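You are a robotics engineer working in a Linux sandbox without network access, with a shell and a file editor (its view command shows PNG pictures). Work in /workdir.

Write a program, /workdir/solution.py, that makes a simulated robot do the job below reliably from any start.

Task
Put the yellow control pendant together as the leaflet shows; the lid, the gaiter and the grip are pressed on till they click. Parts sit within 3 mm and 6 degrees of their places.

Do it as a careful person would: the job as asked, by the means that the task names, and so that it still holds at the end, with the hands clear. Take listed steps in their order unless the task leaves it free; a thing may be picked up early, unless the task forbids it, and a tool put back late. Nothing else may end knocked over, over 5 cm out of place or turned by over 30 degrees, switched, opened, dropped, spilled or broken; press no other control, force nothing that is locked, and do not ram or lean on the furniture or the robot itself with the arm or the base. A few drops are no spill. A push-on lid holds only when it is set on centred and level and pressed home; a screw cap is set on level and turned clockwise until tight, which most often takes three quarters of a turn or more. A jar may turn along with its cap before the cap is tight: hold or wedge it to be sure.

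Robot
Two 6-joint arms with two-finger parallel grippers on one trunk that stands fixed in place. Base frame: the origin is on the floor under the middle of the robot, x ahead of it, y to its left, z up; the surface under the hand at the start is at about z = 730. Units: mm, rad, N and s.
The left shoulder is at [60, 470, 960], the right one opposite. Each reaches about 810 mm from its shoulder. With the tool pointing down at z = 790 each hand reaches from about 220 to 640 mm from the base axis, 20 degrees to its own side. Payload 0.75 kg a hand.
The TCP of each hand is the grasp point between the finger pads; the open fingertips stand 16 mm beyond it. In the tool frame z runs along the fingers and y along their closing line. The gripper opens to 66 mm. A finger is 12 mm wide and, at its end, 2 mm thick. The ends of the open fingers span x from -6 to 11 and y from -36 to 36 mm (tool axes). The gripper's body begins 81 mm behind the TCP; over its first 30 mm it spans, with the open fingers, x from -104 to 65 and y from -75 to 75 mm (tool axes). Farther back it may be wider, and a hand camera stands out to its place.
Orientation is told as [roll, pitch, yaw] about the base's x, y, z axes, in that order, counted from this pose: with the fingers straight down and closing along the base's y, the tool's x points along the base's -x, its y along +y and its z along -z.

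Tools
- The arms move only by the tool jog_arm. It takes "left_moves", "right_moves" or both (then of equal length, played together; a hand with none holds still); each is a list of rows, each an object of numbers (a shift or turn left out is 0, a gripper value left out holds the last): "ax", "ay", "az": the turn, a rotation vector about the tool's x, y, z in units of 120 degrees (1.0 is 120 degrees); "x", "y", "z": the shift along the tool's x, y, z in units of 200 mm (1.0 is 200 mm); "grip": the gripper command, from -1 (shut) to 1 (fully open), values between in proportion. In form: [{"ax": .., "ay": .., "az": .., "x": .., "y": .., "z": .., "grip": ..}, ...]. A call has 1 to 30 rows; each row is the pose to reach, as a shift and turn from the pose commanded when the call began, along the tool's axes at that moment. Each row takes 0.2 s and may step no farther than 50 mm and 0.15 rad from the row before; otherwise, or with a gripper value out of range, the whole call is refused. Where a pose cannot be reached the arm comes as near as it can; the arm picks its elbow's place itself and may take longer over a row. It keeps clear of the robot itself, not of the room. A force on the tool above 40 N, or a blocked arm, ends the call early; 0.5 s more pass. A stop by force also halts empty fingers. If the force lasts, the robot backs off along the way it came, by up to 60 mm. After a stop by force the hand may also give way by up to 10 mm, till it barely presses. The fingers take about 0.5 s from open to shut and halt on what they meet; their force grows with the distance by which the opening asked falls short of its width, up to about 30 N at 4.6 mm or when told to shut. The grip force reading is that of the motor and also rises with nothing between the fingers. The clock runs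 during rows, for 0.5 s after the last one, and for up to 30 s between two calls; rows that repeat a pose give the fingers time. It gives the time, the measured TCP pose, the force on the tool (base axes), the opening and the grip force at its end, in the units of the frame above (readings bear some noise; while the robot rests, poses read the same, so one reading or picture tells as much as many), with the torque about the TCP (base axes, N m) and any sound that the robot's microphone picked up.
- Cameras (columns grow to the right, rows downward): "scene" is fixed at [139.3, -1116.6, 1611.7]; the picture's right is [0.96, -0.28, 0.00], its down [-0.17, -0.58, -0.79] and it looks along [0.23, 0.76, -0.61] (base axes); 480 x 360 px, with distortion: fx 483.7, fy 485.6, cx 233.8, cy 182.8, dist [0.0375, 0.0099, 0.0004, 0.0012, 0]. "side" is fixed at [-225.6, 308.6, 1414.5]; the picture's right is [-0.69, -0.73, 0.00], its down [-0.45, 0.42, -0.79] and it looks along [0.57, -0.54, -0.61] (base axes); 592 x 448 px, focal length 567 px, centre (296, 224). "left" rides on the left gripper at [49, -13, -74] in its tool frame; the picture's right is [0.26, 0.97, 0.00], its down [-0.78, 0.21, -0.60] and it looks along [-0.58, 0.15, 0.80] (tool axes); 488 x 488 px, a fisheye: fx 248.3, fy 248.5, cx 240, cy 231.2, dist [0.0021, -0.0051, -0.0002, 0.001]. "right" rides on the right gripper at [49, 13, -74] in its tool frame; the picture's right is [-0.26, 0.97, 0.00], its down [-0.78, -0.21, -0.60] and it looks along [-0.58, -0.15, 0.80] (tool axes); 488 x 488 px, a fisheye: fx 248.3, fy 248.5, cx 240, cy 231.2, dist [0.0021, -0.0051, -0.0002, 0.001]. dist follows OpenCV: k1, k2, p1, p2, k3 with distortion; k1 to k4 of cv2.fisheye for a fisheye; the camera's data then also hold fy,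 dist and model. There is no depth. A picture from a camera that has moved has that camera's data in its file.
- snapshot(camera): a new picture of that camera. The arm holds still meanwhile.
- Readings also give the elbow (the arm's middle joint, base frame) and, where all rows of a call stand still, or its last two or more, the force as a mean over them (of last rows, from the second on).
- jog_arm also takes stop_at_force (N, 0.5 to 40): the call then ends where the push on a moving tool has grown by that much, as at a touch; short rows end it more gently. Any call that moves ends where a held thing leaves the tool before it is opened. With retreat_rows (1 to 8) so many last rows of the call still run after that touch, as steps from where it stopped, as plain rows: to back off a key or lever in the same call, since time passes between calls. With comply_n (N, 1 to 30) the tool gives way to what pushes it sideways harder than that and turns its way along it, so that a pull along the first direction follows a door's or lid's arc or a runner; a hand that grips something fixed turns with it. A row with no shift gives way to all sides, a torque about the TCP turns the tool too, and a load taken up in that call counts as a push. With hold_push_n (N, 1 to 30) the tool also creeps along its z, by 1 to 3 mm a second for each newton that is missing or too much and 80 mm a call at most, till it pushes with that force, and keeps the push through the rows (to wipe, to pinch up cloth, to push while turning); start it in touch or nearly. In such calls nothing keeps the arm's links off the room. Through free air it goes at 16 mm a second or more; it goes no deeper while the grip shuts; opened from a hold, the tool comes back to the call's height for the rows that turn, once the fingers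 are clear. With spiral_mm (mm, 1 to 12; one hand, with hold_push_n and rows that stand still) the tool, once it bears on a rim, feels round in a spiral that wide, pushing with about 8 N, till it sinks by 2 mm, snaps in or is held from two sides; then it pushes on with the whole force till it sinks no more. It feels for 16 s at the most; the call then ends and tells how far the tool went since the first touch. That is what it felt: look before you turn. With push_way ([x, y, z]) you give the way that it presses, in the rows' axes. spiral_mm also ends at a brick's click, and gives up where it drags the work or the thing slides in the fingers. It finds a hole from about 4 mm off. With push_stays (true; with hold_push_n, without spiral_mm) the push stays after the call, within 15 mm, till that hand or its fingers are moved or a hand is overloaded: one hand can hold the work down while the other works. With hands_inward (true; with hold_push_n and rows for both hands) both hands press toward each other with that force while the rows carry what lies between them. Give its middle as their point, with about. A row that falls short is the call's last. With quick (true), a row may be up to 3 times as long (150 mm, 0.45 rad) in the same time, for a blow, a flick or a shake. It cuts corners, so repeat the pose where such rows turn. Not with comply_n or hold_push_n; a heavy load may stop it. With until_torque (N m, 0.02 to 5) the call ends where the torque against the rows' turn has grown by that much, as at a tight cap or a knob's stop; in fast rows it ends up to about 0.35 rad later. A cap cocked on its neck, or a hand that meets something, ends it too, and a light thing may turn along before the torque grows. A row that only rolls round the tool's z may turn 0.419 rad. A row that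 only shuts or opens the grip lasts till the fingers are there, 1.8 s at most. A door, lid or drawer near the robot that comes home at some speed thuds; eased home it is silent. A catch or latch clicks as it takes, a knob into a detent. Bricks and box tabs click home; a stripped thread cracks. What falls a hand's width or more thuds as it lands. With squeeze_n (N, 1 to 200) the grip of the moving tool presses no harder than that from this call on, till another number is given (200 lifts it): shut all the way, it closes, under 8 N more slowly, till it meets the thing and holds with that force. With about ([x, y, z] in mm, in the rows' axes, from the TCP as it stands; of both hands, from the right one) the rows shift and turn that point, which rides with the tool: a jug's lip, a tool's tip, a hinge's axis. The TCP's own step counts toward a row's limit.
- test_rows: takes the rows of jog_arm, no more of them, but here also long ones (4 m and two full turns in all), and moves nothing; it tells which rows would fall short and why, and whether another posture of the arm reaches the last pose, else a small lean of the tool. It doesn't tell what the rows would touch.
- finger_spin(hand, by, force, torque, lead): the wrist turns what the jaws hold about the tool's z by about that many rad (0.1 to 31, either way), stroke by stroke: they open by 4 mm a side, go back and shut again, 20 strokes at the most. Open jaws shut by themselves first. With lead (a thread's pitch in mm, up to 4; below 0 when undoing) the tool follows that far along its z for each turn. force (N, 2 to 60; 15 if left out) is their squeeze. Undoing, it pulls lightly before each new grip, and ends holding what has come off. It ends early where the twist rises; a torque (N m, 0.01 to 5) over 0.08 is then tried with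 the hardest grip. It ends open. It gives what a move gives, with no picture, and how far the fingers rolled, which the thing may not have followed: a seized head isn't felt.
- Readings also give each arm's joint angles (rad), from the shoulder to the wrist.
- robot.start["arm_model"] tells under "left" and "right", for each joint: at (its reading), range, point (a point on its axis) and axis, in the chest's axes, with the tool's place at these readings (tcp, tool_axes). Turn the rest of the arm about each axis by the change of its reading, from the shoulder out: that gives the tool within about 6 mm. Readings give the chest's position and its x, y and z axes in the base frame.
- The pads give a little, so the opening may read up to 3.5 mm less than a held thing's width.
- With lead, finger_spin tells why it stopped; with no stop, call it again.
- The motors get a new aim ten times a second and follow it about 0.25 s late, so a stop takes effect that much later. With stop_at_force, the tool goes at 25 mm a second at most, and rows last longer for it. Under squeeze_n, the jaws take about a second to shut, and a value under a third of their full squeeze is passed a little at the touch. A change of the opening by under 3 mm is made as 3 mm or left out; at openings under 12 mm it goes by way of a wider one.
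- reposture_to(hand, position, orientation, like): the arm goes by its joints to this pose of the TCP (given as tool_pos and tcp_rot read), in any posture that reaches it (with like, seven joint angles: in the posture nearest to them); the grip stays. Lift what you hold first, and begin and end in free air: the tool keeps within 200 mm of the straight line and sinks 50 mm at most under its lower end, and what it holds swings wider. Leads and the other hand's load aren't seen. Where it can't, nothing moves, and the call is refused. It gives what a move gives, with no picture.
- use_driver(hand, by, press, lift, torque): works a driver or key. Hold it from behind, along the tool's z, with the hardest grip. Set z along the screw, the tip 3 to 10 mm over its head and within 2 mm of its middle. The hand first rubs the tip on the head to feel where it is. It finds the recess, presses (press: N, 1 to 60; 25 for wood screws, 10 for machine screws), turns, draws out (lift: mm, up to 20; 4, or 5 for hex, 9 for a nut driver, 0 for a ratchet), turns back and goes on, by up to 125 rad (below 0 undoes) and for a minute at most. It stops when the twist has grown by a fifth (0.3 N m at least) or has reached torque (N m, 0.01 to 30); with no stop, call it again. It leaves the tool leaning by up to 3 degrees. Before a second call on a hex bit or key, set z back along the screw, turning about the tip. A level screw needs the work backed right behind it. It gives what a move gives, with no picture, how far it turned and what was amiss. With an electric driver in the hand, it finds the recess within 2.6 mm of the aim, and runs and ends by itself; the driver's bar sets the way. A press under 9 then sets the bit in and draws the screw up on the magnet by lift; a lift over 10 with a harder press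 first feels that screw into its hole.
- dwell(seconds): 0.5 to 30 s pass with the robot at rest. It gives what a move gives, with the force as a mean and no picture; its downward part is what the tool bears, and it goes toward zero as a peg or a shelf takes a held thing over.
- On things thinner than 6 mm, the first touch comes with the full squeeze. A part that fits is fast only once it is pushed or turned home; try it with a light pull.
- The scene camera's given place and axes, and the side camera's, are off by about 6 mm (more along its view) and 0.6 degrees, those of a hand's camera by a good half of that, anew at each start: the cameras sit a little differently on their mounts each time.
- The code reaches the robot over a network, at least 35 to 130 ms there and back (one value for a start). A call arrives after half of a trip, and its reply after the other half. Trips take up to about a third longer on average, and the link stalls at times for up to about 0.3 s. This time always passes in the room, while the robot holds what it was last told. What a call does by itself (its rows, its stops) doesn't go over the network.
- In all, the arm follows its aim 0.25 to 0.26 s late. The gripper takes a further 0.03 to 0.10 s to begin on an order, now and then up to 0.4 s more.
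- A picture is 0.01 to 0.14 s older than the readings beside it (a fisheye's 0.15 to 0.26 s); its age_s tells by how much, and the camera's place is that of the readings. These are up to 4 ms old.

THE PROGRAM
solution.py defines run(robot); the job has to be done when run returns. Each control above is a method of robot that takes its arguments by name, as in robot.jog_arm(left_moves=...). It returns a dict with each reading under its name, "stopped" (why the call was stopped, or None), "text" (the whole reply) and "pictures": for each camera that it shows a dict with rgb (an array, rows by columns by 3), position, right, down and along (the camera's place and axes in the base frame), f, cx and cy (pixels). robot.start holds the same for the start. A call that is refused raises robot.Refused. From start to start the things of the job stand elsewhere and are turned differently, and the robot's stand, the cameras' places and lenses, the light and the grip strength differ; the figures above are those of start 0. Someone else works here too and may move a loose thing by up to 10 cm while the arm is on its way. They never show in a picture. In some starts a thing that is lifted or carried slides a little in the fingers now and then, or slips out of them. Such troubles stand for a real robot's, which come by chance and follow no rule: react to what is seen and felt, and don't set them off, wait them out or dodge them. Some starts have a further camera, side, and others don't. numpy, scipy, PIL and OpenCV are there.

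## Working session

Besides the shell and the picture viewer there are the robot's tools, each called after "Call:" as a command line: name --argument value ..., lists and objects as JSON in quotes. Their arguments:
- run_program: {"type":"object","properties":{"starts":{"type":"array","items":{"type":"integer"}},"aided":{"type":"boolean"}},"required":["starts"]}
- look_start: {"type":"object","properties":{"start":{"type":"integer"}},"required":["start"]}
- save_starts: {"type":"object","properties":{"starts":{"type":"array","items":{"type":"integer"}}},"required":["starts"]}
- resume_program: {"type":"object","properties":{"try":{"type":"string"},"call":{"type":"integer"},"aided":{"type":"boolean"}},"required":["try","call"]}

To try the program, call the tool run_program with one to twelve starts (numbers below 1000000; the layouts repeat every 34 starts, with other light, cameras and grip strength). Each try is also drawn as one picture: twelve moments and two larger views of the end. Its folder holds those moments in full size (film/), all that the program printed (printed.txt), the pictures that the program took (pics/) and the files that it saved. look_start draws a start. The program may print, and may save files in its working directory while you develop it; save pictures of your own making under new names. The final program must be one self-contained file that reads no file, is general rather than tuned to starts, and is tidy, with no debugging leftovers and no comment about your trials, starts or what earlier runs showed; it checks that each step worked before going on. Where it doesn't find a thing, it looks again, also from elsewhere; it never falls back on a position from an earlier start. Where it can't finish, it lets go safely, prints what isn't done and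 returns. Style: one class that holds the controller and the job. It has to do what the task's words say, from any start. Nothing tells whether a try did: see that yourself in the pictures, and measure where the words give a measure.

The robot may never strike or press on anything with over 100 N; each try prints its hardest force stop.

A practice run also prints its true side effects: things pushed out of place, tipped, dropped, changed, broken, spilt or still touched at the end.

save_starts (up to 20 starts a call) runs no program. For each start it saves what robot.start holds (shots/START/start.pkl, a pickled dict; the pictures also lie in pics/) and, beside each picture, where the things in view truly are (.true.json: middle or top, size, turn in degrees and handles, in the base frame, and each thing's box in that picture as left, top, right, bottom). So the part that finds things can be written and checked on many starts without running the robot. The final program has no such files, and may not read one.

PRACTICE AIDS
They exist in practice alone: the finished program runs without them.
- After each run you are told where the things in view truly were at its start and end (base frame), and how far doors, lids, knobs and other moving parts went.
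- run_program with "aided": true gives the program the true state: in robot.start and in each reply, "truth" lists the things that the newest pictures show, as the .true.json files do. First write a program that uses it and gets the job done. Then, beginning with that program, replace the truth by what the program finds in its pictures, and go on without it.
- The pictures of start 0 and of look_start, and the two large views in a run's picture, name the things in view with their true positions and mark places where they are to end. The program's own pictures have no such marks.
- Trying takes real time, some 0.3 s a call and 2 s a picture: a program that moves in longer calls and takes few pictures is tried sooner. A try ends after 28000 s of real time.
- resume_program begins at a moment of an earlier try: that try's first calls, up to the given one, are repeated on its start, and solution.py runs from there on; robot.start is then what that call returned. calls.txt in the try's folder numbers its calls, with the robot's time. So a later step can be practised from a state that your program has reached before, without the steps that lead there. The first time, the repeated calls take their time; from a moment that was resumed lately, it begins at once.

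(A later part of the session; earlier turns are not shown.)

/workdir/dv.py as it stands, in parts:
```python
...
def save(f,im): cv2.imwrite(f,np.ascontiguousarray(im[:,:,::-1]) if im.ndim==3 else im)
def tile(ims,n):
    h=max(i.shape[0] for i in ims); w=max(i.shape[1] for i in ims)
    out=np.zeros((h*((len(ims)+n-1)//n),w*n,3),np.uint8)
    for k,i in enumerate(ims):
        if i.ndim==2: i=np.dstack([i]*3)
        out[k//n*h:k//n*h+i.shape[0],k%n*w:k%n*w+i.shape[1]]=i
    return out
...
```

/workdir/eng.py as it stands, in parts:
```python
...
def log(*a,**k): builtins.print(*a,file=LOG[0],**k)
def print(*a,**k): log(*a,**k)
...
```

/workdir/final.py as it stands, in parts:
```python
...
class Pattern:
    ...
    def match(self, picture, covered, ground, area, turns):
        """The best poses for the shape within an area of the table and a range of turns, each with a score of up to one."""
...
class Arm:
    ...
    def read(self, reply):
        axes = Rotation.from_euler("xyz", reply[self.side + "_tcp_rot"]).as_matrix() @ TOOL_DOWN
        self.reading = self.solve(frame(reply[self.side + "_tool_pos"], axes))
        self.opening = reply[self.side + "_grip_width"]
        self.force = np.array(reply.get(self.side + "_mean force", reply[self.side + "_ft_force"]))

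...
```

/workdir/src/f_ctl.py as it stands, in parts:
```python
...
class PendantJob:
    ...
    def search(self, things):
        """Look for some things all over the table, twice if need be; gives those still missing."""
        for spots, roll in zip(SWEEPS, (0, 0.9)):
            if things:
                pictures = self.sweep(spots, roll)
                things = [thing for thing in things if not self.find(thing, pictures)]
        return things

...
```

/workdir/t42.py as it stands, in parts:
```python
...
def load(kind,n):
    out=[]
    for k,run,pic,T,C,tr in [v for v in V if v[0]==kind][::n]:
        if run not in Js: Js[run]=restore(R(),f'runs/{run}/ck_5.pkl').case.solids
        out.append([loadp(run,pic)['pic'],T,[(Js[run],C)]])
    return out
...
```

Call:
run_program --starts '[425,426,427,428,429,430,431,432,433,434,435,436]'

```text
start 425: the program ran to its end; ended at 1171 s after 663 calls; force stops 0; side effects: none; picture: runs/066_start425/film.png
truly, at the start (base frame, mm): pendant case middle [544.0, -107.0, 754.0], turned -90.0 degrees; slot grommet middle [332.0, -157.0, 739.0], turned -62.0 degrees; damper ring middle [539.0, -257.0, 736.0], turned -129.0 degrees; slot grommet middle [380.0, -354.0, 739.0], turned -17.0 degrees; damper ring middle [503.0, -274.0, 736.0], turned 100.0 degrees; joystick board middle [466.0, 113.0, 779.0], turned 96.0 degrees; rubber keypad middle [441.0, -351.0, 744.0], turned -90.0 degrees; lid gasket middle [558.0, 140.0, 744.0], turned -80.0 degrees; clamp collar middle [417.0, -193.0, 734.0], turned 70.0 degrees; pendant lid middle [328.0, 77.0, 738.0], turned -93.0 degrees; stick gaiter middle [329.0, -212.0, 747.0], turned 98.0 degrees; stick grip middle [405.0, -10.0, 743.0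], turned -158.0 degrees; wooden board rest middle [521.0, 134.0, 736.0], turned -80.0 degrees
truly, at the end (base frame, mm): pendant case middle [542.0, -108.0, 754.0], turned -91.0 degrees; slot grommet middle [544.0, -18.0, 765.0], turned 89.0 degrees; damper ring middle [544.0, -46.0, 752.0], turned 155.0 degrees; slot grommet middle [541.0, -198.0, 765.0], turned 89.0 degrees; damper ring middle [541.0, -170.0, 752.0], turned -173.0 degrees; joystick board middle [543.0, -108.0, 795.0], turned -91.0 degrees; rubber keypad middle [543.0, -82.0, 774.0], turned 89.0 degrees; lid gasket middle [542.0, -108.0, 776.0], turned 89.0 degrees; clamp collar middle [541.0, -143.0, 791.0], turned 177.0 degrees; pendant lid middle [542.0, -108.0, 779.0], turned -91.0 degrees; stick gaiter middle [542.0, -143.0, 800.0], turned 73.0 degrees; stick grip middle [542.0, -143.0, 832.0], turned 140.0 degrees; wooden board rest middle [520.0, 134.0, 736.0], turned -79.0 degrees
The pendant is put together.

start 426: the program ran to its end; ended at 1107 s after 624 calls; force stops 0; side effects: none; picture: runs/066_start426/film.png
truly, at the start (base frame, mm): pendant case middle [496.0, -108.0, 754.0], turned -89.0 degrees; slot grommet middle [358.0, -294.0, 739.0], turned 144.0 degrees; damper ring middle [553.0, -350.0, 736.0], turned 38.0 degrees; slot grommet middle [515.0, -350.0, 739.0], turned -9.0 degrees; damper ring middle [543.0, -398.0, 736.0], turned -91.0 degrees; joystick board middle [520.0, 148.0, 779.0], turned -77.0 degrees; rubber keypad middle [433.0, -292.0, 744.0], turned -36.0 degrees; lid gasket middle [601.0, 166.0, 744.0], turned -77.0 degrees; clamp collar middle [373.0, -186.0, 734.0], turned 31.0 degrees; pendant lid middle [368.0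, 119.0, 738.0], turned -90.0 degrees; stick gaiter middle [604.0, -291.0, 747.0], turned 31.0 degrees; stick grip middle [587.0, -184.0, 743.0], turned 4.0 degrees
truly, at the end (base frame, mm): pendant case middle [496.0, -108.0, 754.0], turned -89.0 degrees; slot grommet middle [498.0, -198.0, 765.0], turned -89.0 degrees; damper ring middle [495.0, -45.0, 752.0], turned -36.0 degrees; slot grommet middle [494.0, -18.0, 765.0], turned -88.0 degrees; damper ring middle [497.0, -170.0, 752.0], turned -14.0 degrees; joystick board middle [496.0, -108.0, 795.0], turned -89.0 degrees; rubber keypad middle [496.0, -83.0, 774.0], turned 91.0 degrees; lid gasket middle [497.0, -108.0, 776.0], turned -89.0 degrees; clamp collar middle [497.0, -143.0, 791.0], turned 169.0 degrees; pendant lid middle [496.0, -108.0, 779.0], turned -88.0 degrees; stick gaiter middle [497.0, -143.0, 800.0], turned 149.0 degrees; stick grip middle [497.0, -143.0, 832.0], turned -8.0 degrees; wooden board rest middle [562.0, 158.0, 736.0], turned -77.0 degrees
The pendant is put together.

start 427: the program ran to its end; ended at 1113 s after 658 calls; force stops 0; side effects: none; picture: runs/066_start427/film.png
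truly, at the start (base frame, mm): pendant case middle [413.0, -110.0, 754.0], turned 117.0 degrees; slot grommet middle [277.0, -243.0, 739.0], turned 79.0 degrees; damper ring middle [459.0, -265.0, 736.0], turned 158.0 degrees; slot grommet middle [226.0, -153.0, 739.0], turned -12.0 degrees; damper ring middle [262.0, -299.0, 736.0], turned -157.0 degrees; joystick board middle [382.0, 147.0, 779.0], turned -82.0 degrees; rubber keypad middle [344.0, -315.0, 744.0], turned -170.0 degrees; lid gasket middle [464.0, 159.0, 744.0], turned -82.0 degrees; clamp collar middle [196.0, -58.0, 734.0], turned 42.0 degrees; pendant lid middle [233.0, 175.0, 738.0], turned -117.0 degrees; stick gaiter middle [354.0, -446.0, 747.0], turned 170.0 degrees; stick grip middle [217.0, -329.0, 743.0], turned 78.0 degrees; wooden board rest middle [427.0, 154.0, 736.0], turned -82.0 degrees; mould leaflet middle [590.0, -741.0, 863.0], turned 0.0 degrees; pendant leaflet middle [634.0, -87.0, 863.0], turned -88.0 degrees
truly, at the end (base frame, mm): pendant case middle [413.0, -110.0, 754.0], turned 117.0 degrees; slot grommet middle [453.0, -190.0, 765.0], turned 116.0 degrees; damper ring middle [441.0, -165.0, 752.0], turned -100.0 degrees; slot grommet middle [372.0, -30.0, 765.0], turned 117.0 degrees; damper ring middle [385.0, -54.0, 752.0], turned 79.0 degrees; joystick board middle [413.0, -110.0, 795.0], turned 117.0 degrees; rubber keypad middle [424.0, -132.0, 774.0], turned -63.0 degrees; lid gasket middle [413.0, -110.0, 776.0], turned 117.0 degrees; clamp collar middle [397.0, -78.0, 791.0], turned -18.0 degrees; pendant lid middle [413.0, -110.0, 779.0], turned 117.0 degrees; stick gaiter middle [397.0, -79.0, 800.0], turned 111.0 degrees; stick grip middle [397.0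, -78.0, 832.0], turned -77.0 degrees; wooden board rest middle [426.0, 154.0, 736.0], turned -82.0 degrees; pendant leaflet middle [634.0, -87.0, 863.0], turned -88.0 degrees
truly, parts that move: stapler arm turns from 0 (shut) to 9 (open) degrees: -0 at the start, -0 to -0 on the way, -0 at the end
The pendant is put together.

start 428: the program ran to its end; ended at 1124 s after 633 calls; force stops 0; side effects: none; picture: runs/066_start428/film.png
truly, at the start (base frame, mm): pendant case middle [462.0, -122.0, 754.0], turned -91.0 degrees; slot grommet middle [373.0, -400.0, 739.0], turned 8.0 degrees; damper ring middle [591.0, -35.0, 736.0], turned 111.0 degrees; slot grommet middle [575.0, -241.0, 739.0], turned 70.0 degrees; damper ring middle [543.0, -406.0, 736.0], turned 8.0 degrees; joystick board middle [443.0, 116.0, 779.0], turned -96.0 degrees; rubber keypad middle [282.0, -324.0, 744.0], turned -20.0 degrees; lid gasket middle [533.0, 136.0, 744.0], turned -77.0 degrees; clamp collar middle [588.0, -117.0, 734.0], turned -178.0 degrees; pendant lid middle [363.0, 138.0, 738.0], turned 86.0 degrees; stick gaiter middle [296.0, -165.0, 747.0], turned -8.0 degrees; stick grip middle [361.0, -47.0, 743.0], turned -14.0 degrees; wooden board rest middle [496.0, 127.0, 736.0], turned -77.0 degrees
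truly, at the end (base frame, mm): pendant case middle [462.0, -122.0, 754.0], turned -91.0 degrees; slot grommet middle [460.0, -213.0, 765.0], turned -91.0 degrees; slot grommet middle [465.0, -32.0, 765.0], turned 89.0 degrees; damper ring middle [464.0, -61.0, 752.0], turned 124.0 degrees; joystick board middle [462.0, -123.0, 795.0], turned -91.0 degrees; rubber keypad middle [463.0, -97.0, 774.0], turned -91.0 degrees; lid gasket middle [462.0, -123.0, 776.0], turned 89.0 degrees; clamp collar middle [461.0, -158.0, 791.0], turned 112.0 degrees; pendant lid middle [462.0, -122.0, 779.0], turned -91.0 degrees; stick gaiter middle [462.0, -157.0, 800.0], turned 25.0 degrees; stick grip middle [461.0, -158.0, 832.0], turned -113.0 degrees; wooden board rest middle [494.0, 127.0, 736.0], turned -77.0 degrees
The pendant is put together.

start 429: the program ran to its end; ended at 1244 s after 692 calls; force stops 0; side effects: none; picture: runs/066_start429/film.png
truly, at the start (base frame, mm): pendant case middle [520.0, -110.0, 754.0], turned -90.0 degrees; slot grommet middle [376.0, -104.0, 739.0], turned -94.0 degrees; damper ring middle [620.0, -131.0, 736.0], turned 168.0 degrees; slot grommet middle [500.0, -315.0, 739.0], turned 152.0 degrees; damper ring middle [598.0, -315.0, 736.0], turned 144.0 degrees; joystick board middle [503.0, 126.0, 779.0], turned -106.0 degrees; rubber keypad middle [628.0, -208.0, 744.0], turned -69.0 degrees; lid gasket middle [590.0, 137.0, 744.0], turned -102.0 degrees; clamp collar middle [379.0, -160.0, 734.0], turned -100.0 degrees; pendant lid middle [368.0, 128.0, 738.0], turned -88.0 degrees; stick gaiter middle [530.0, -395.0, 747.0], turned 179.0 degrees; stick grip middle [489.0, -270.0, 743.0], turned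 -13.0 degrees; wooden board rest middle [553.0, 145.0, 736.0], turned -102.0 degrees
truly, at the end (base frame, mm): pendant case middle [519.0, -110.0, 754.0], turned -90.0 degrees; slot grommet middle [519.0, -201.0, 765.0], turned 90.0 degrees; damper ring middle [519.0, -172.0, 752.0], turned -147.0 degrees; slot grommet middle [520.0, -20.0, 765.0], turned 90.0 degrees; damper ring middle [520.0, -48.0, 752.0], turned -152.0 degrees; joystick board middle [519.0, -111.0, 795.0], turned -90.0 degrees; rubber keypad middle [519.0, -86.0, 774.0], turned 90.0 degrees; lid gasket middle [519.0, -110.0, 776.0], turned -90.0 degrees; clamp collar middle [520.0, -145.0, 791.0], turned 165.0 degrees; pendant lid middle [519.0, -110.0, 779.0], turned -90.0 degrees; stick gaiter middle [519.0, -145.0, 800.0], turned -165.0 degrees; stick grip middle [519.0, -146.0, 832.0], turned -109.0 degrees; wooden board rest middle [553.0, 145.0, 736.0], turned -102.0 degrees
The pendant is put together.

start 430: the program ran to its end; ended at 1140 s after 663 calls; force stops 0; side effects: none; picture: runs/066_start430/film.png
truly, at the start (base frame, mm): pendant case middle [417.0, -125.0, 754.0], turned 89.0 degrees; slot grommet middle [463.0, -297.0, 739.0], turned 90.0 degrees; damper ring middle [512.0, -53.0, 736.0], turned 57.0 degrees; slot grommet middle [535.0, -239.0, 739.0], turned -163.0 degrees; damper ring middle [320.0, -414.0, 736.0], turned 44.0 degrees; joystick board middle [368.0, 46.0, 767.0], turned 174.0 degrees; rubber keypad middle [308.0, -47.0, 744.0], turned 48.0 degrees; lid gasket middle [478.0, 125.0, 744.0], turned -90.0 degrees; clamp collar middle [338.0, -349.0, 734.0], turned 45.0 degrees; pendant lid middle [239.0, 111.0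, 738.0], turned -99.0 degrees; stick gaiter middle [449.0, -371.0, 747.0], turned 21.0 degrees; stick grip middle [302.0, -245.0, 743.0], turned -92.0 degrees; wooden board rest middle [440.0, 125.0, 736.0], turned -90.0 degrees; pendant leaflet middle [704.0, -120.0, 863.0], turned -104.0 degrees
truly, at the end (base frame, mm): pendant case middle [417.0, -125.0, 754.0], turned 89.0 degrees; slot grommet middle [415.0, -215.0, 765.0], turned 89.0 degrees; damper ring middle [419.0, -63.0, 752.0], turned 12.0 degrees; slot grommet middle [419.0, -35.0, 765.0], turned -91.0 degrees; damper ring middle [416.0, -187.0, 752.0], turned -81.0 degrees; joystick board middle [417.0, -124.0, 795.0], turned 89.0 degrees; rubber keypad middle [417.0, -149.0, 774.0], turned 87.0 degrees; lid gasket middle [418.0, -125.0, 776.0], turned -91.0 degrees; clamp collar middle [418.0, -89.0, 791.0], turned 66.0 degrees; pendant lid middle [417.0, -125.0, 779.0], turned 89.0 degrees; stick gaiter middle [418.0, -90.0, 800.0], turned 93.0 degrees; stick grip middle [418.0, -89.0, 832.0], turned -10.0 degrees; wooden board rest middle [440.0, 125.0, 736.0], turned -90.0 degrees; pendant leaflet middle [704.0, -120.0, 863.0], turned -104.0 degrees
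The pendant is put together.

start 431: the program ran to its end; ended at 939 s after 586 calls; force stops 0; side effects: none; picture: runs/066_start431/film.png
truly, at the start (base frame, mm): pendant case middle [402.0, -99.0, 754.0], turned -94.0 degrees; slot grommet middle [566.0, -208.0, 739.0], turned 140.0 degrees; damper ring middle [310.0, -248.0, 736.0], turned -128.0 degrees; slot grommet middle [532.0, -277.0, 739.0], turned 52.0 degrees; damper ring middle [306.0, -418.0, 736.0], turned 41.0 degrees; joystick board middle [453.0, 225.0, 776.0], turned 76.0 degrees; rubber keypad middle [302.0, -365.0, 744.0], turned 18.0 degrees; lid gasket middle [505.0, 142.0, 744.0], turned -95.0 degrees; clamp collar middle [376.0, -278.0, 734.0], turned -61.0 degrees; pendant lid middle [266.0, 26.0, 738.0], turned 86.0 degrees; stick gaiter middle [430.0, -427.0, 747.0], turned -115.0 degrees; stick grip middle [546.0, -26.0, 743.0], turned 12.0 degrees; wooden board rest middle [467.0, 146.0, 736.0], turned -95.0 degrees; mould leaflet middle [640.0, -741.0, 863.0], turned 0.0 degrees
truly, at the end (base frame, mm): pendant case middle [402.0, -99.0, 754.0], turned -94.0 degrees; slot grommet middle [396.0, -189.0, 765.0], turned -94.0 degrees; damper ring middle [398.0, -160.0, 752.0], turned 170.0 degrees; slot grommet middle [408.0, -8.0, 765.0], turned 85.0 degrees; damper ring middle [406.0, -37.0, 752.0], turned 171.0 degrees; joystick board middle [402.0, -99.0, 795.0], turned -94.0 degrees; rubber keypad middle [404.0, -74.0, 774.0], turned -94.0 degrees; lid gasket middle [402.0, -98.0, 776.0], turned -94.0 degrees; clamp collar middle [400.0, -134.0, 791.0], turned -20.0 degrees; pendant lid middle [402.0, -99.0, 779.0], turned -94.0 degrees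; stick gaiter middle [400.0, -133.0, 800.0], turned -33.0 degrees; stick grip middle [400.0, -134.0, 832.0], turned 142.0 degrees; wooden board rest middle [467.0, 147.0, 736.0], turned -96.0 degrees; pendant leaflet middle [706.0, -163.0, 863.0], turned -93.0 degrees
The pendant is put together.

start 432: the program ran to its end; ended at 1173 s after 661 calls; force stops 0; side effects: none; picture: runs/066_start432/film.png
truly, at the start (base frame, mm): pendant case middle [517.0, -126.0, 754.0], turned -89.0 degrees; slot grommet middle [429.0, -427.0, 739.0], turned -29.0 degrees; damper ring middle [529.0, -290.0, 736.0], turned -16.0 degrees; slot grommet middle [359.0, -19.0, 739.0], turned -163.0 degrees; damper ring middle [586.0, -358.0, 736.0], turned 166.0 degrees; joystick board middle [623.0, 36.0, 771.0], turned -102.0 degrees; rubber keypad middle [412.0, 1.0, 744.0], turned -90.0 degrees; lid gasket middle [567.0, 107.0, 744.0], turned -98.0 degrees; clamp collar middle [401.0, -148.0, 734.0], turned -124.0 degrees; pendant lid middle [365.0, 141.0, 738.0], turned -104.0 degrees; stick gaiter middle [355.0, -289.0, 747.0], turned -49.0 degrees; stick grip middle [610.0, -177.0, 743.0], turned -156.0 degrees; wooden board rest middle [530.0, 112.0, 736.0], turned -98.0 degrees
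truly, at the end (base frame, mm): pendant case middle [517.0, -127.0, 754.0], turned -89.0 degrees; slot grommet middle [515.0, -37.0, 765.0], turned 91.0 degrees; damper ring middle [515.0, -64.0, 752.0], turned -98.0 degrees; slot grommet middle [518.0, -217.0, 765.0], turned -89.0 degrees; damper ring middle [518.0, -188.0, 752.0], turned -80.0 degrees; joystick board middle [517.0, -126.0, 795.0], turned -89.0 degrees; rubber keypad middle [516.0, -101.0, 774.0], turned -89.0 degrees; lid gasket middle [517.0, -127.0, 776.0], turned -89.0 degrees; clamp collar middle [517.0, -162.0, 791.0], turned -68.0 degrees; pendant lid middle [517.0, -127.0, 779.0], turned -89.0 degrees; stick gaiter middle [517.0, -162.0, 800.0], turned -152.0 degrees; stick grip middle [517.0, -161.0, 832.0], turned 118.0 degrees; wooden board rest middle [527.0, 111.0, 736.0], turned -98.0 degrees
The pendant is put together.

start 433: the program ran to its end; ended at 1114 s after 651 calls; force stops 0; side effects: none; picture: runs/066_start433/film.png
truly, at the start (base frame, mm): pendant case middle [470.0, -110.0, 754.0], turned -90.0 degrees; slot grommet middle [294.0, -99.0, 739.0], turned 52.0 degrees; damper ring middle [565.0, -272.0, 736.0], turned -155.0 degrees; slot grommet middle [380.0, -8.0, 739.0], turned -97.0 degrees; damper ring middle [379.0, -246.0, 736.0], turned 38.0 degrees; joystick board middle [553.0, -51.0, 767.0], turned -91.0 degrees; rubber keypad middle [354.0, -142.0, 744.0], turned -77.0 degrees; lid gasket middle [528.0, 143.0, 744.0], turned -118.0 degrees; clamp collar middle [374.0, -364.0, 734.0], turned -40.0 degrees; pendant lid middle [314.0, 62.0, 738.0], turned 95.0 degrees; stick gaiter middle [475.0, -311.0, 747.0], turned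 11.0 degrees; stick grip middle [307.0, -272.0, 743.0], turned 64.0 degrees; pendant leaflet middle [716.0, -181.0, 863.0], turned -91.0 degrees; wooden board rest middle [494.0, 161.0, 736.0], turned -118.0 degrees
truly, at the end (base frame, mm): pendant case middle [470.0, -110.0, 754.0], turned -90.0 degrees; slot grommet middle [470.0, -20.0, 765.0], turned -90.0 degrees; damper ring middle [470.0, -48.0, 752.0], turned -97.0 degrees; slot grommet middle [470.0, -200.0, 765.0], turned -90.0 degrees; damper ring middle [470.0, -172.0, 752.0], turned 99.0 degrees; joystick board middle [470.0, -110.0, 795.0], turned -90.0 degrees; rubber keypad middle [470.0, -85.0, 774.0], turned 90.0 degrees; lid gasket middle [470.0, -110.0, 776.0], turned 90.0 degrees; clamp collar middle [469.0, -146.0, 791.0], turned 52.0 degrees; pendant lid middle [470.0, -110.0, 779.0], turned -90.0 degrees; stick gaiter middle [470.0, -145.0, 800.0], turned 54.0 degrees; stick grip middle [470.0, -145.0, 832.0], turned -158.0 degrees; wooden board rest middle [494.0, 161.0, 736.0], turned -119.0 degrees; pendant leaflet middle [716.0, -181.0, 863.0], turned -91.0 degrees
The pendant is put together.

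start 434: the program ran to its end; ended at 1102 s after 643 calls; force stops 0; side effects: none; picture: runs/066_start434/film.png
truly, at the start (base frame, mm): pendant case middle [520.0, -110.0, 754.0], turned -90.0 degrees; slot grommet middle [631.0, -176.0, 739.0], turned -96.0 degrees; damper ring middle [395.0, -114.0, 736.0], turned -113.0 degrees; slot grommet middle [531.0, -270.0, 739.0], turned -90.0 degrees; damper ring middle [434.0, -93.0, 736.0], turned 51.0 degrees; joystick board middle [494.0, 154.0, 779.0], turned -81.0 degrees; rubber keypad middle [587.0, -276.0, 744.0], turned 107.0 degrees; lid gasket middle [577.0, 167.0, 744.0], turned -81.0 degrees; clamp collar middle [507.0, -385.0, 734.0], turned 57.0 degrees; pendant lid middle [362.0, 86.0, 738.0], turned -79.0 degrees; stick gaiter middle [595.0, -349.0, 747.0], turned -167.0 degrees; stick grip middle [364.0, -308.0, 743.0], turned -103.0 degrees; wooden board rest middle [539.0, 161.0, 736.0], turned -81.0 degrees
truly, at the end (base frame, mm): pendant case middle [520.0, -110.0, 754.0], turned -90.0 degrees; slot grommet middle [520.0, -200.0, 765.0], turned -90.0 degrees; damper ring middle [520.0, -172.0, 752.0], turned -37.0 degrees; slot grommet middle [520.0, -20.0, 765.0], turned -90.0 degrees; damper ring middle [520.0, -48.0, 752.0], turned -22.0 degrees; joystick board middle [520.0, -110.0, 795.0], turned -90.0 degrees; rubber keypad middle [520.0, -85.0, 774.0], turned -90.0 degrees; lid gasket middle [520.0, -110.0, 776.0], turned 90.0 degrees; clamp collar middle [519.0, -145.0, 791.0], turned -32.0 degrees; pendant lid middle [520.0, -110.0, 779.0], turned -90.0 degrees; stick gaiter middle [520.0, -145.0, 800.0], turned -155.0 degrees; stick grip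 middle [519.0, -145.0, 832.0], turned 167.0 degrees; wooden board rest middle [538.0, 162.0, 736.0], turned -81.0 degrees
The pendant is put together.

start 435: the program ran to its end; ended at 1143 s after 669 calls; force stops 0; side effects: none; picture: runs/066_start435/film.png
truly, at the start (base frame, mm): pendant case middle [501.0, -96.0, 754.0], turned -93.0 degrees; slot grommet middle [464.0, -339.0, 739.0], turned -68.0 degrees; damper ring middle [452.0, -277.0, 736.0], turned 1.0 degrees; slot grommet middle [444.0, -398.0, 739.0], turned 141.0 degrees; damper ring middle [535.0, -237.0, 736.0], turned 68.0 degrees; joystick board middle [466.0, 127.0, 779.0], turned 104.0 degrees; rubber keypad middle [597.0, -293.0, 744.0], turned 139.0 degrees; lid gasket middle [555.0, 150.0, 744.0], turned -85.0 degrees; clamp collar middle [392.0, -160.0, 734.0], turned 57.0 degrees; pendant lid middle [351.0, 99.0, 738.0], turned -99.0 degrees; stick gaiter middle [625.0, -208.0, 747.0], turned 35.0 degrees; stick grip middle [339.0, -289.0, 743.0], turned 80.0 degrees; wooden board rest middle [517.0, 146.0, 736.0], turned -85.0 degrees
truly, at the end (base frame, mm): pendant case middle [501.0, -96.0, 754.0], turned -93.0 degrees; slot grommet middle [505.0, -6.0, 765.0], turned 87.0 degrees; damper ring middle [498.0, -157.0, 752.0], turned 76.0 degrees; slot grommet middle [496.0, -186.0, 765.0], turned -93.0 degrees; damper ring middle [504.0, -34.0, 752.0], turned -10.0 degrees; joystick board middle [501.0, -96.0, 795.0], turned -93.0 degrees; rubber keypad middle [502.0, -71.0, 774.0], turned -93.0 degrees; lid gasket middle [500.0, -96.0, 776.0], turned -93.0 degrees; clamp collar middle [499.0, -130.0, 791.0], turned 129.0 degrees; pendant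 lid middle [501.0, -96.0, 779.0], turned -93.0 degrees; stick gaiter middle [499.0, -131.0, 800.0], turned 40.0 degrees; stick grip middle [499.0, -130.0, 832.0], turned -16.0 degrees; wooden board rest middle [516.0, 147.0, 736.0], turned -85.0 degrees
The pendant is put together.

start 436: the program ran to its end; ended at 1335 s after 650 calls; force stops 0; side effects: none; picture: runs/066_start436/film.png
truly, at the start (base frame, mm): pendant case middle [370.0, -210.0, 754.0], turned -90.0 degrees; slot grommet middle [289.0, -158.0, 739.0], turned 173.0 degrees; damper ring middle [271.0, -541.0, 736.0], turned -173.0 degrees; slot grommet middle [286.0, -211.0, 739.0], turned 93.0 degrees; damper ring middle [378.0, -434.0, 736.0], turned 173.0 degrees; joystick board middle [338.0, 10.0, 779.0], turned 106.0 degrees; rubber keypad middle [449.0, -390.0, 744.0], turned 128.0 degrees; lid gasket middle [437.0, 47.0, 744.0], turned -83.0 degrees; clamp collar middle [215.0, -227.0, 734.0], turned -44.0 degrees; pendant lid middle [227.0, 16.0, 738.0], turned -103.0 degrees; stick gaiter middle [288.0, -403.0, 747.0], turned -95.0 degrees; stick grip middle [288.0, -275.0, 743.0], turned -69.0 degrees; wooden board rest middle [399.0, 42.0, 736.0], turned -83.0 degrees; pendant leaflet middle [633.0, -165.0, 863.0], turned -84.0 degrees
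truly, at the end (base frame, mm): pendant case middle [370.0, -210.0, 754.0], turned -90.0 degrees; slot grommet middle [370.0, -300.0, 765.0], turned 90.0 degrees; damper ring middle [370.0, -272.0, 752.0], turned -33.0 degrees; slot grommet middle [370.0, -120.0, 765.0], turned -89.0 degrees; damper ring middle [370.0, -148.0, 752.0], turned -179.0 degrees; joystick board middle [370.0, -211.0, 795.0], turned -90.0 degrees; rubber keypad middle [369.0, -186.0, 774.0], turned 90.0 degrees; lid gasket middle [370.0, -210.0, 776.0], turned 90.0 degrees; clamp collar middle [215.0, -227.0, 734.0], turned -44.0 degrees; pendant lid middle [166.0, 38.0, 738.0], turned -63.0 degrees; stick gaiter middle [288.0, -403.0, 747.0], turned -95.0 degrees; stick grip middle [288.0, -275.0, 743.0], turned -69.0 degrees; wooden board rest middle [398.0, 41.0, 736.0], turned -82.0 degrees; pendant leaflet middle [633.0, -165.0, 863.0], turned -84.0 degrees
Stopped: the lid slipped out of the fingers, the lid is out of reach. Not fitted: lid, gaiter, collar, grip.
```

```bash
cd /workdir; ls runs/066_start436 | head; ls runs/066_start436/pics | wc -l; cat t57.py | head -40; tail -150 runs/066_start436/calls.txt | cut -c1-160 | awk 'NR%1==0' | head -5
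```

```text
calls.txt
film
film.png
pics
printed.txt
solution.py
366
from eng import *
import json,sys
from PIL import Image
def raw(run,name):
    d=json.load(open(f'{run}/pics/{name}.json')); d['rgb']=np.array(Image.open(f'{run}/pics/{name}.png').convert('RGB')); return Picture(d)
if __name__=='__main__':
    run='runs/057_start380'; ims=[]
    for f in sorted(glob.glob(run+'/pics/*_right.png')):
        n=os.path.basename(f)[:-4]; p=raw(run,n); P=np.array([190,-333,739.]); u=p.project(P)
        if int(n[:3])>40 and p.shows(u) and norm(P-p.pose[:3,3])<420:
            im,_=crop(p,P,80,200); cv2.putText(im,n[:3]+' d%d'%norm(P-p.pose[:3,3]),(4,16),0,.5,(255,255,0),1); ims.append(im)
            print(n,p.pose[:3,3],u)
    dv.save('v/a.png',dv.tile(ims,7))
501 942.8 s snapshot
502 963.5 s jog_arm
503 963.6 s snapshot
504 967.5 s jog_arm
505 967.6 s snapshot
```

View /workdir/runs/066_start436/film.png

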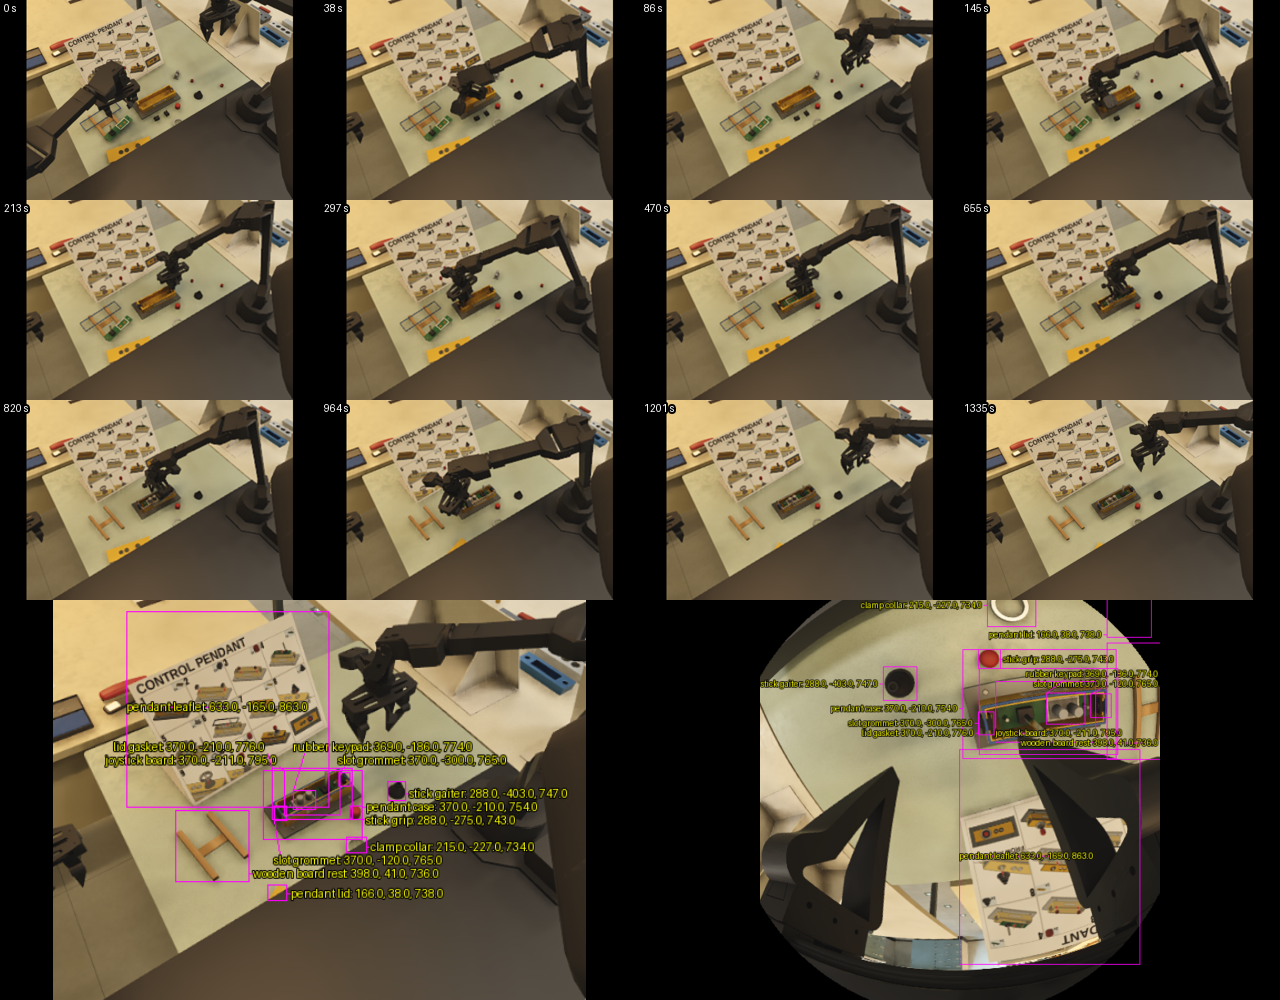

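```bash
cd /workdir && python - <<'E'
from t57 import *
run='runs/066_start436'
calls=[l.split() for l in open(run+'/calls.txt')]
fs=sorted(glob.glob(run+'/pics/*.png'))
names=[os.path.basename(f)[:-4] for f in fs]
import collections
print(collections.Counter(n.split('_')[1] for n in names))
snaps=[c for c in calls if c[-1]=='snapshot']
print(len(snaps)); 
hand=[n for n in names if not n.startswith('000')]
for n,c in list(zip(hand,snaps))[-75:]:
    d=json.load(open(f'{run}/pics/{n}.json')); builtins.print(n,c[0],c[1],np.round(d['position']).tolist(),end=' | ')
E
```

```text
Counter({'right': 160, 'left': 21, 'scene': 1, 'side': 1})
179
503_right 453 833.9 [336.0, -198.0, 939.0] | 505_right 455 843.5 [219.0, -77.0, 1011.0] | 507_right 457 850.1 [279.0, -48.0, 854.0] | 521_right 470 874.0 [180.0, -41.0, 1024.0] | 523_right 472 879.4 [226.0, -20.0, 901.0] | 525_right 474 882.9 [264.0, -36.0, 928.0] | 527_right 476 885.1 [195.0, -2.0, 946.0] | 529_right 478 906.3 [216.0, -76.0, 1011.0] | 532_right 480 910.3 [192.0, -14.0, 880.0] | 542_right 490 923.8 [194.0, -13.0, 878.0] | 547_right 495 931.7 [200.0, -64.0, 1019.0] | 549_right 497 937.1 [225.0, -5.0, 903.0] | 551_right 499 940.7 [265.0, -19.0, 929.0] | 553_right 501 942.8 [197.0, 15.0, 947.0] | 556_right 503 963.6 [216.0, -76.0, 1014.0] | 558_right 505 967.6 [200.0, 1.0, 882.0] | 568_right 515 982.8 [198.0, 3.0, 883.0] | 574_left 521 994.4 [205.0, 37.0, 1011.0] | 577_right 524 1003.6 [200.0, 6.0, 899.0] | 579_right 526 1007.2 [241.0, -6.0, 924.0] | 581_right 528 1009.5 [173.0, 20.0, 972.0] | 586_left 532 1030.8 [472.0, 152.0, 1009.0] | 588_left 534 1033.3 [252.0, 138.0, 1010.0] | 591_right 537 1038.3 [233.0, -159.0, 1010.0] | 593_right 539 1040.8 [454.0, -168.0, 1002.0] | 595_right 541 1043.8 [470.0, -432.0, 1011.0] | 597_right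 543 1046.5 [224.0, -414.0, 1007.0] | 599_right 545 1055.4 [195.0, 5.0, 914.0] | 601_right 547 1059.1 [170.0, 21.0, 950.0] | 603_right 549 1061.3 [240.0, -10.0, 942.0] | 607_left 552 1082.3 [471.0, 151.0, 1013.0] | 609_left 554 1084.8 [257.0, 141.0, 1004.0] | 612_right 557 1089.6 [235.0, -159.0, 1011.0] | 614_right 559 1092.2 [455.0, -169.0, 1002.0] | 616_right 561 1095.2 [469.0, -431.0, 1010.0] | 618_right 563 1097.9 [221.0, -414.0, 1011.0] | 620_right 565 1107.4 [201.0, 5.0, 896.0] | 622_right 567 1110.9 [242.0, -7.0, 926.0] | 624_right 569 1113.3 [173.0, 23.0, 974.0] | 627_left 572 1133.5 [470.0, 153.0, 1021.0] | 629_left 574 1136.1 [254.0, 141.0, 1006.0] | 633_right 577 1140.8 [231.0, -159.0, 1007.0] | 635_right 579 1143.4 [452.0, -169.0, 1001.0] | 637_right 581 1146.4 [468.0, -431.0, 1013.0] | 639_right 583 1149.1 [221.0, -415.0, 1007.0] | 641_right 585 1158.8 [204.0, 5.0, 894.0] | 643_right 587 1162.3 [244.0, -8.0, 925.0] | 645_right 589 1164.7 [172.0, 22.0, 972.0] | 648_left 592 1185.6 [469.0, 153.0, 1017.0] | 650_left 594 1188.2 [253.0, 140.0, 1008.0] | 653_right 597 1193.0 [233.0, -158.0, 1014.0] | 655_right 599 1195.5 [455.0, -167.0, 1006.0] | 657_right 601 1198.5 [470.0, -434.0, 1012.0] | 660_right 603 1201.2 [220.0, -416.0, 1011.0] | 662_right 605 1210.5 [198.0, 7.0, 895.0] | 664_right 607 1214.1 [243.0, -8.0, 926.0] | 666_right 609 1216.4 [173.0, 22.0, 973.0] | 669_left 612 1236.5 [470.0, 153.0, 1022.0] | 671_left 614 1239.0 [252.0, 140.0, 1010.0] | 674_right 617 1243.8 [233.0, -160.0, 1011.0] | 676_right 619 1246.4 [456.0, -170.0, 1000.0] | 678_right 621 1249.3 [469.0, -434.0, 1011.0] | 680_right 623 1252.1 [220.0, -414.0, 1010.0] | 682_right 625 1261.1 [199.0, 3.0, 904.0] | 685_right 627 1264.6 [242.0, -9.0, 934.0] | 687_right 629 1266.9 [172.0, 22.0, 951.0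] | 690_left 632 1287.2 [472.0, 152.0, 1017.0] | 692_left 634 1289.8 [253.0, 141.0, 1006.0] | 695_right 637 1294.6 [231.0, -160.0, 1012.0] | 697_right 639 1297.1 [454.0, -171.0, 998.0] | 699_right 641 1300.1 [466.0, -431.0, 1010.0] | 701_right 643 1302.8 [219.0, -414.0, 1009.0] | 703_right 645 1311.6 [201.0, 4.0, 905.0] | 705_right 647 1315.1 [242.0, -8.0, 935.0] | 707_right 649 1317.3 [170.0, 22.0, 952.0] | 
```

```bash
cd /workdir && python - <<'E'
from t57 import *
run='runs/066_start436'
ims=[]
for n in ['505_right','507_right','521_right','527_right','529_right','532_right','542_right','547_right','556_right','558_right','568_right','574_left']:
    im=np.array(Image.open(f'{run}/pics/{n}.png').convert('RGB')); im=cv2.resize(im,(330,330),interpolation=cv2.INTER_AREA); cv2.putText(im,n,(4,16),0,.5,(255,255,0),1); ims.append(im)
dv.save('v/a.png',dv.tile(ims,4))
E
sed -n 455,522p runs/066_start436/calls.txt | tr '\n' ';' | sed 's/jog_arm/j/g; s/snapshot/S/g'; ls runs/066_start436/film
```

```text
455 843.5 s S;456 850.0 s j;457 850.1 s S;458 852.0 s j;459 853.3 s j;460 854.3 s j;461 856.7 s j;462 859.1 s j;463 861.5 s j;464 862.6 s j;465 864.0 s j;466 865.2 s j;467 866.6 s j;468 868.0 s j;469 873.9 s j;470 874.0 s S;471 879.3 s j;472 879.4 s S;473 882.8 s j;474 882.9 s S;475 885.0 s j;476 885.1 s S;477 906.2 s j;478 906.3 s S;479 910.2 s j;480 910.3 s S;481 911.8 s j;482 913.0 s j;483 914.0 s j;484 916.4 s j;485 918.8 s j;486 919.8 s j;487 920.9 s j;488 922.3 s j;489 923.7 s j;490 923.8 s S;491 925.5 s j;492 926.9 s j;493 928.3 s j;494 931.6 s j;495 931.7 s S;496 937.0 s j;497 937.1 s S;498 940.6 s j;499 940.7 s S;500 942.7 s j;501 942.8 s S;502 963.5 s j;503 963.6 s S;504 967.5 s j;505 967.6 s S;506 969.1 s j;507 970.3 s j;508 971.3 s j;509 973.8 s j;510 976.2 s j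;511 978.6 s j;512 979.9 s j;513 981.3 s j;514 982.7 s j;515 982.8 s S;516 984.5 s j;517 985.9 s j;518 987.4 s j;519 991.4 s j;520 994.2 s j;521 994.4 s S;522 999.1 s j;00_0s.png
01_38s.png
02_86s.png
03_145s.png
04_213s.png
05_297s.png
06_470s.png
07_655s.png
08_820s.png
09_964s.png
10_1201s.png
11_1335s.png
```

View /workdir/v/a.png

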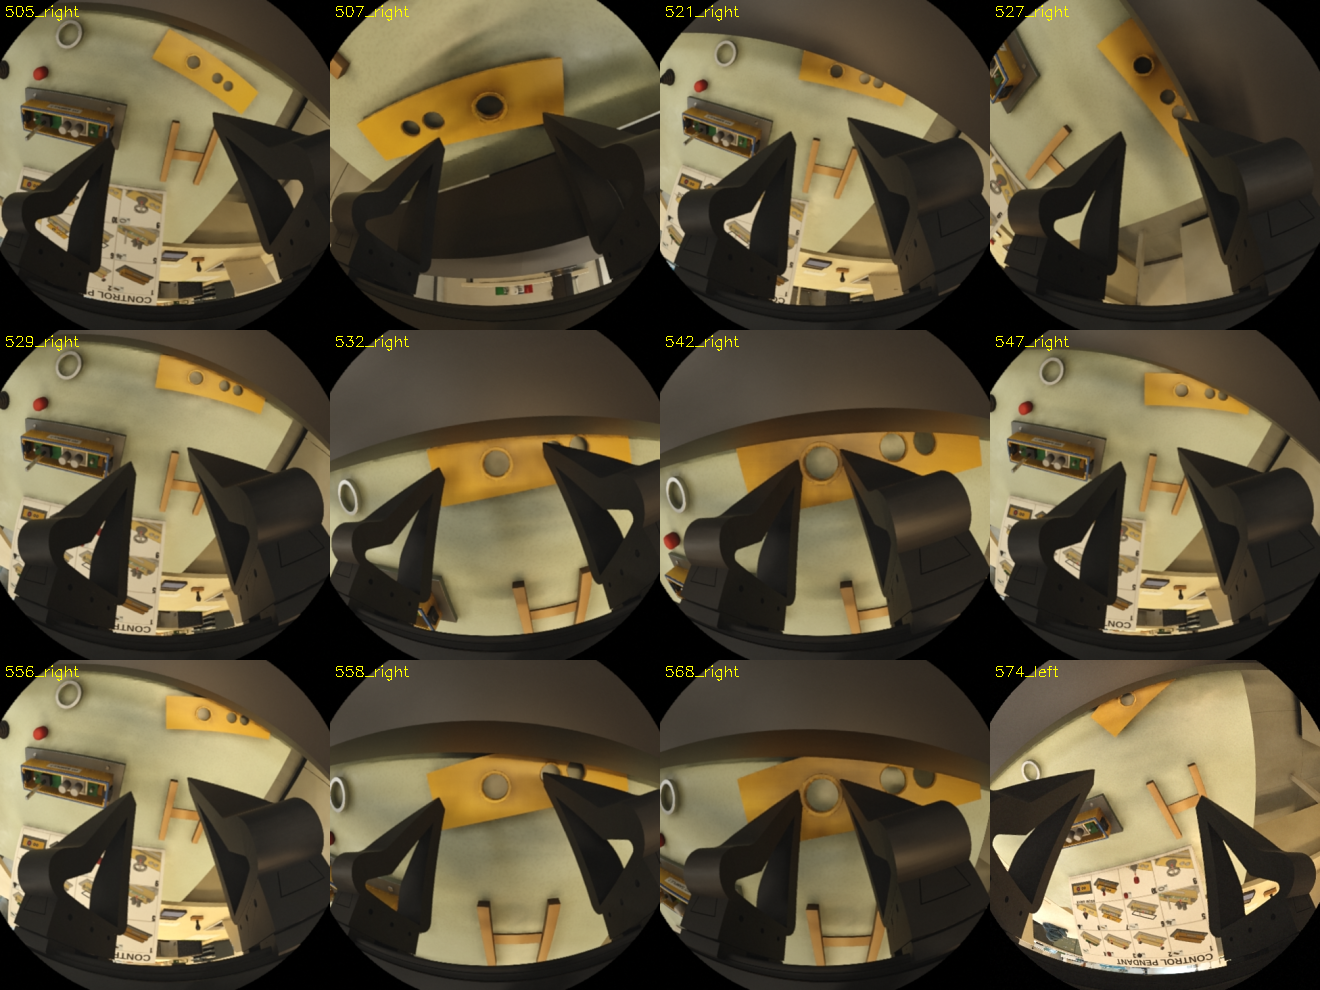

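```bash
cd /workdir && python - <<'E'
import glob,re
rows=[]
for f in sorted(glob.glob('runs/0[3-6]*/log.txt')):
    L=open(f).read().splitlines()
    st=int(re.search(r'start(\d+)',f)[1])
    plan=None
    for i,l in enumerate(L):
        if 'PLAN lid' in l: plan=l
        if plan and ' closed ' in l:
            neck='11.8' in plan
            out='?'
            for m in L[i+1:]:
                if 'SLIP' in m: out='SLIP %.0fs'%(float(re.match(r'\[([\d.]+)',m)[1])-float(re.match(r'\[([\d.]+)',l)[1])); break
                if 'TROUBLE' in m: out='T:'+m.split('TROUBLE')[1][:40]; break
                if ' aside ' in m or 'SEAT' in m: out='ok'; break
            rows.append((neck,out))
            if neck: print(f[5:17],st%34,plan.split('PLAN lid')[1][:60],'|',l.split('closed')[1][:40],out)
            plan=None
        if '=====' in l: plan=None
import collections
print(collections.Counter((n,o[:4]) for n,o in rows))
E
cat t9.py | head -40; grep -n "" tab.txt | head -3
```

```text
038_start130 28  left 2.23 Grasp(point=(36.0, 0, 11.8), heading=0.0, width=2 |  25.9 32.3 [ 0.3  -0.65  0.24] [-1.77  3 ok
038_start132 30  right 2.1 Grasp(point=(36.0, 0, 11.8), heading=0.0, width=2 |  25.9 32.9 [-0.4   1.11 -0.31] [-0.37 -1 ok
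047_start219 15  right 2.3 (36.0, 0, 11.8) 28 10.0 (array([318.37, -36.54]), |  25.8 32.9 [ 0.09  2.39 -0.47] [-0.5  -1 ok
049_start239 1  left 1.63 (36.0, 0, 11.8) 28 0.079 (array([286.19,   3.42]) |  25.8 32.0 [ 0.36 -1.4   0.4 ] [-1.23  1 ok
051_start253 15  left 2.31 (36.0, 0, 11.8) 28 10.1 (array([282.67, -37.1 ]), |  25.9 33.7 [-0.12 -0.93 -0.68] [-0.77  1 SLIP 4s
051_start253 15  left 2.32 (36.0, 0, 11.8) 28 10.2 (array([282.67, -37.1 ]), |  25.9 33.1 [ 0.95 -0.67 -1.43] [-1.15  2 SLIP 4s
051_start260 22  left 2.1 (36.0, 0, 11.8) 28 0.0117 (array([280.13, -26.78]) |  25.8 32.8 [ 0.54  0.1  -1.13] [-1.24  1 ok
053_start287 15  left 2.26 (36.0, 0, 11.8) 28 10.1 (array([284.19, -37.63]), |  25.8 33.4 [ 0.39 -1.01 -0.57] [-0.46  0 SLIP 3s
053_start287 15  left 2.23 (36.0, 0, 11.8) 28 10.6 (array([284.19, -37.63]), |  25.8 33.2 [ 0.89 -1.07 -1.4 ] [-0.76  1 SLIP 3s
053_start287 15  left 2.71 (36.0, 0, 11.8) 28 19.0 (array([284.19, -37.63]), |  25.8 32.8 [-0.21 -0.76 -1.06] [-1.49  2 SLIP 3s
053_start302 30  right 2.1 (36.0, 0, 11.8) 28 0.112 (array([288.4 , -48.83]) |  26.0 28.1 [ 0.43  1.07 -0.02] [-0.85 -3 ok
054_start307 1  right 2.1 (36.0, 0, 11.8) 28 0.101 (array([272.48, -22.54]) |  25.9 30.5 [-0.31  1.46  0.46] [-0.83 -2 ok
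054_start308 2  right 2.59 (36.0, 0, 11.8) 28 16.6 (array([397.88,  32.71]) |  26.0 33.0 [ 0.33  0.6  -0.44] [ 0.07 -0 ok
054_start321 15  right 2.31 (36.0, 0, 11.8) 28 10.1 (array([295.  , -36.77]) |  26.0 26.3 [ 0.6   0.12 -0.97] [-0.68 -2 ok
054_start334 28  right 2.2 (36.0, 0, 11.8) 28 10.0 (array([283.  , -32.55]), |  26.0 33.1 [-0.35  2.43 -0.67] [-0.81 -1 ok
054_start355 15  right 2.28 (36.0, 0, 11.8) 28 10.1 (array([331.  , -37.05]) |  25.9 32.7 [0.2  1.48 0.31] [-0.77 -2.15 ok
054_start368 28  right 2.22 (36.0, 0, 11.8) 28 10 (array([271.  , -32.41]),  |  25.9 30.0 [-0.09  0.32 -0.08] [ 0.21 -1 ok
055_start314 8  right 2.41 (36.0, 0, 11.8) 28 17.0 (array([386.35, -63.48]) |  26.0 32.7 [ 0.4   0.49 -1.86] [1.32 0.0 ok
056_start328 22  left 2.14 (36.0, 0, 11.8) 28 0.0324 (array([301.02, -24.85] |  25.7 32.4 [ 0.81  0.01 -0.15] [-0.9   1 ok
062_start396 22  left 2.14 (36.0, 0, 11.8) 28 0.00596 (array([302.05, -30.7  |  26.0 31.6 [ 0.77 -1.99  0.27] [-0.91  1 ok
062_start404 30  right 2.14 (36.0, 0, 11.8) 28 0.0158 (array([296.49, -35.14 |  25.9 30.6 [-0.51  0.51 -0.79] [-0.79 -2 ok
064_start409 1  right 2.14 (36.0, 0, 11.8) 28 0.0603 (array([273.26, -19.84 |  25.9 32.9 [ 0.45  0.25 -0.75] [-0.44 -1 ok
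Counter({(False, 'ok'): 116, (False, 'T: t'): 20, (True, 'ok'): 17, (False, 'SLIP'): 17, (True, 'SLIP'): 5, (False, '?'): 1})
from eng import *
import time,sys
T=pickle.load(open('truth_all.pkl','rb'))
class R: pass
def job(s):
    r=R(); r.start=pickle.load(open(f'shots/{s}/start.pkl','rb')); J=PendantJob(r); fill(J,T[s]); J.note=lambda *a:None
    feet = np.vstack([apply(pose, skin(solids, 50)) for solids, pose in J.scene()]); feet = feet[feet[:, 2] < TABLE_HEIGHT + 14, :2]
    J.table = np.percentile(feet,(0,100),0).clip((STAND_FRONT + 10, -np.inf)); return J
if __name__=='__main__':
  for s in (map(int,sys.argv[1:]) if sys.argv[1:] else range(34)):
    J=job(s); out=[]; t0=time.time()
    for p in J.parts:
        o=p.kind.name[-4:]
        try:
            for k in range(3):
                pl=J.plan(p); o+=' %s%s%.1f/%d'%(pl.arm.side[0],'w%d,%d:'%(pl.hold.grasp.width,pl.hold.grasp.point[0]) if p.kind is GASKET or not pl.hold.grasp.seats else '',pl.cost,round(np.degrees(lean(pl.hold.pose@frame(axes=TOOL_DOWN)))))
                if not k: c0=pl.cost
                if pl.spot is None: break
                p.pose=pl.spot; o+='>(%d,%d,%d)'%(*pl.spot[:2,3],np.degrees(heading(pl.spot)))
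            if k>1 or pl.cost>1.5 or k and c0>2.5: out.append(o)
        except Trouble as e: out.append(o+' XXX '+str(e)[:10])
        p.pose=p.goal
    print(s,'%.0fs'%(time.time()-t0),' | '.join(out),flush=True)
1:== clamp collar
2:0 [305.0, -183.0, 734.0] yaw -87.0 tilt 0 sz [51.0, 51.0, 9.0] [730.0, 739.0]
3:1 [322.0, -99.0, 734.0] yaw 81.0 tilt 0 sz [51.0, 51.0, 9.0] [730.0, 739.0]
```

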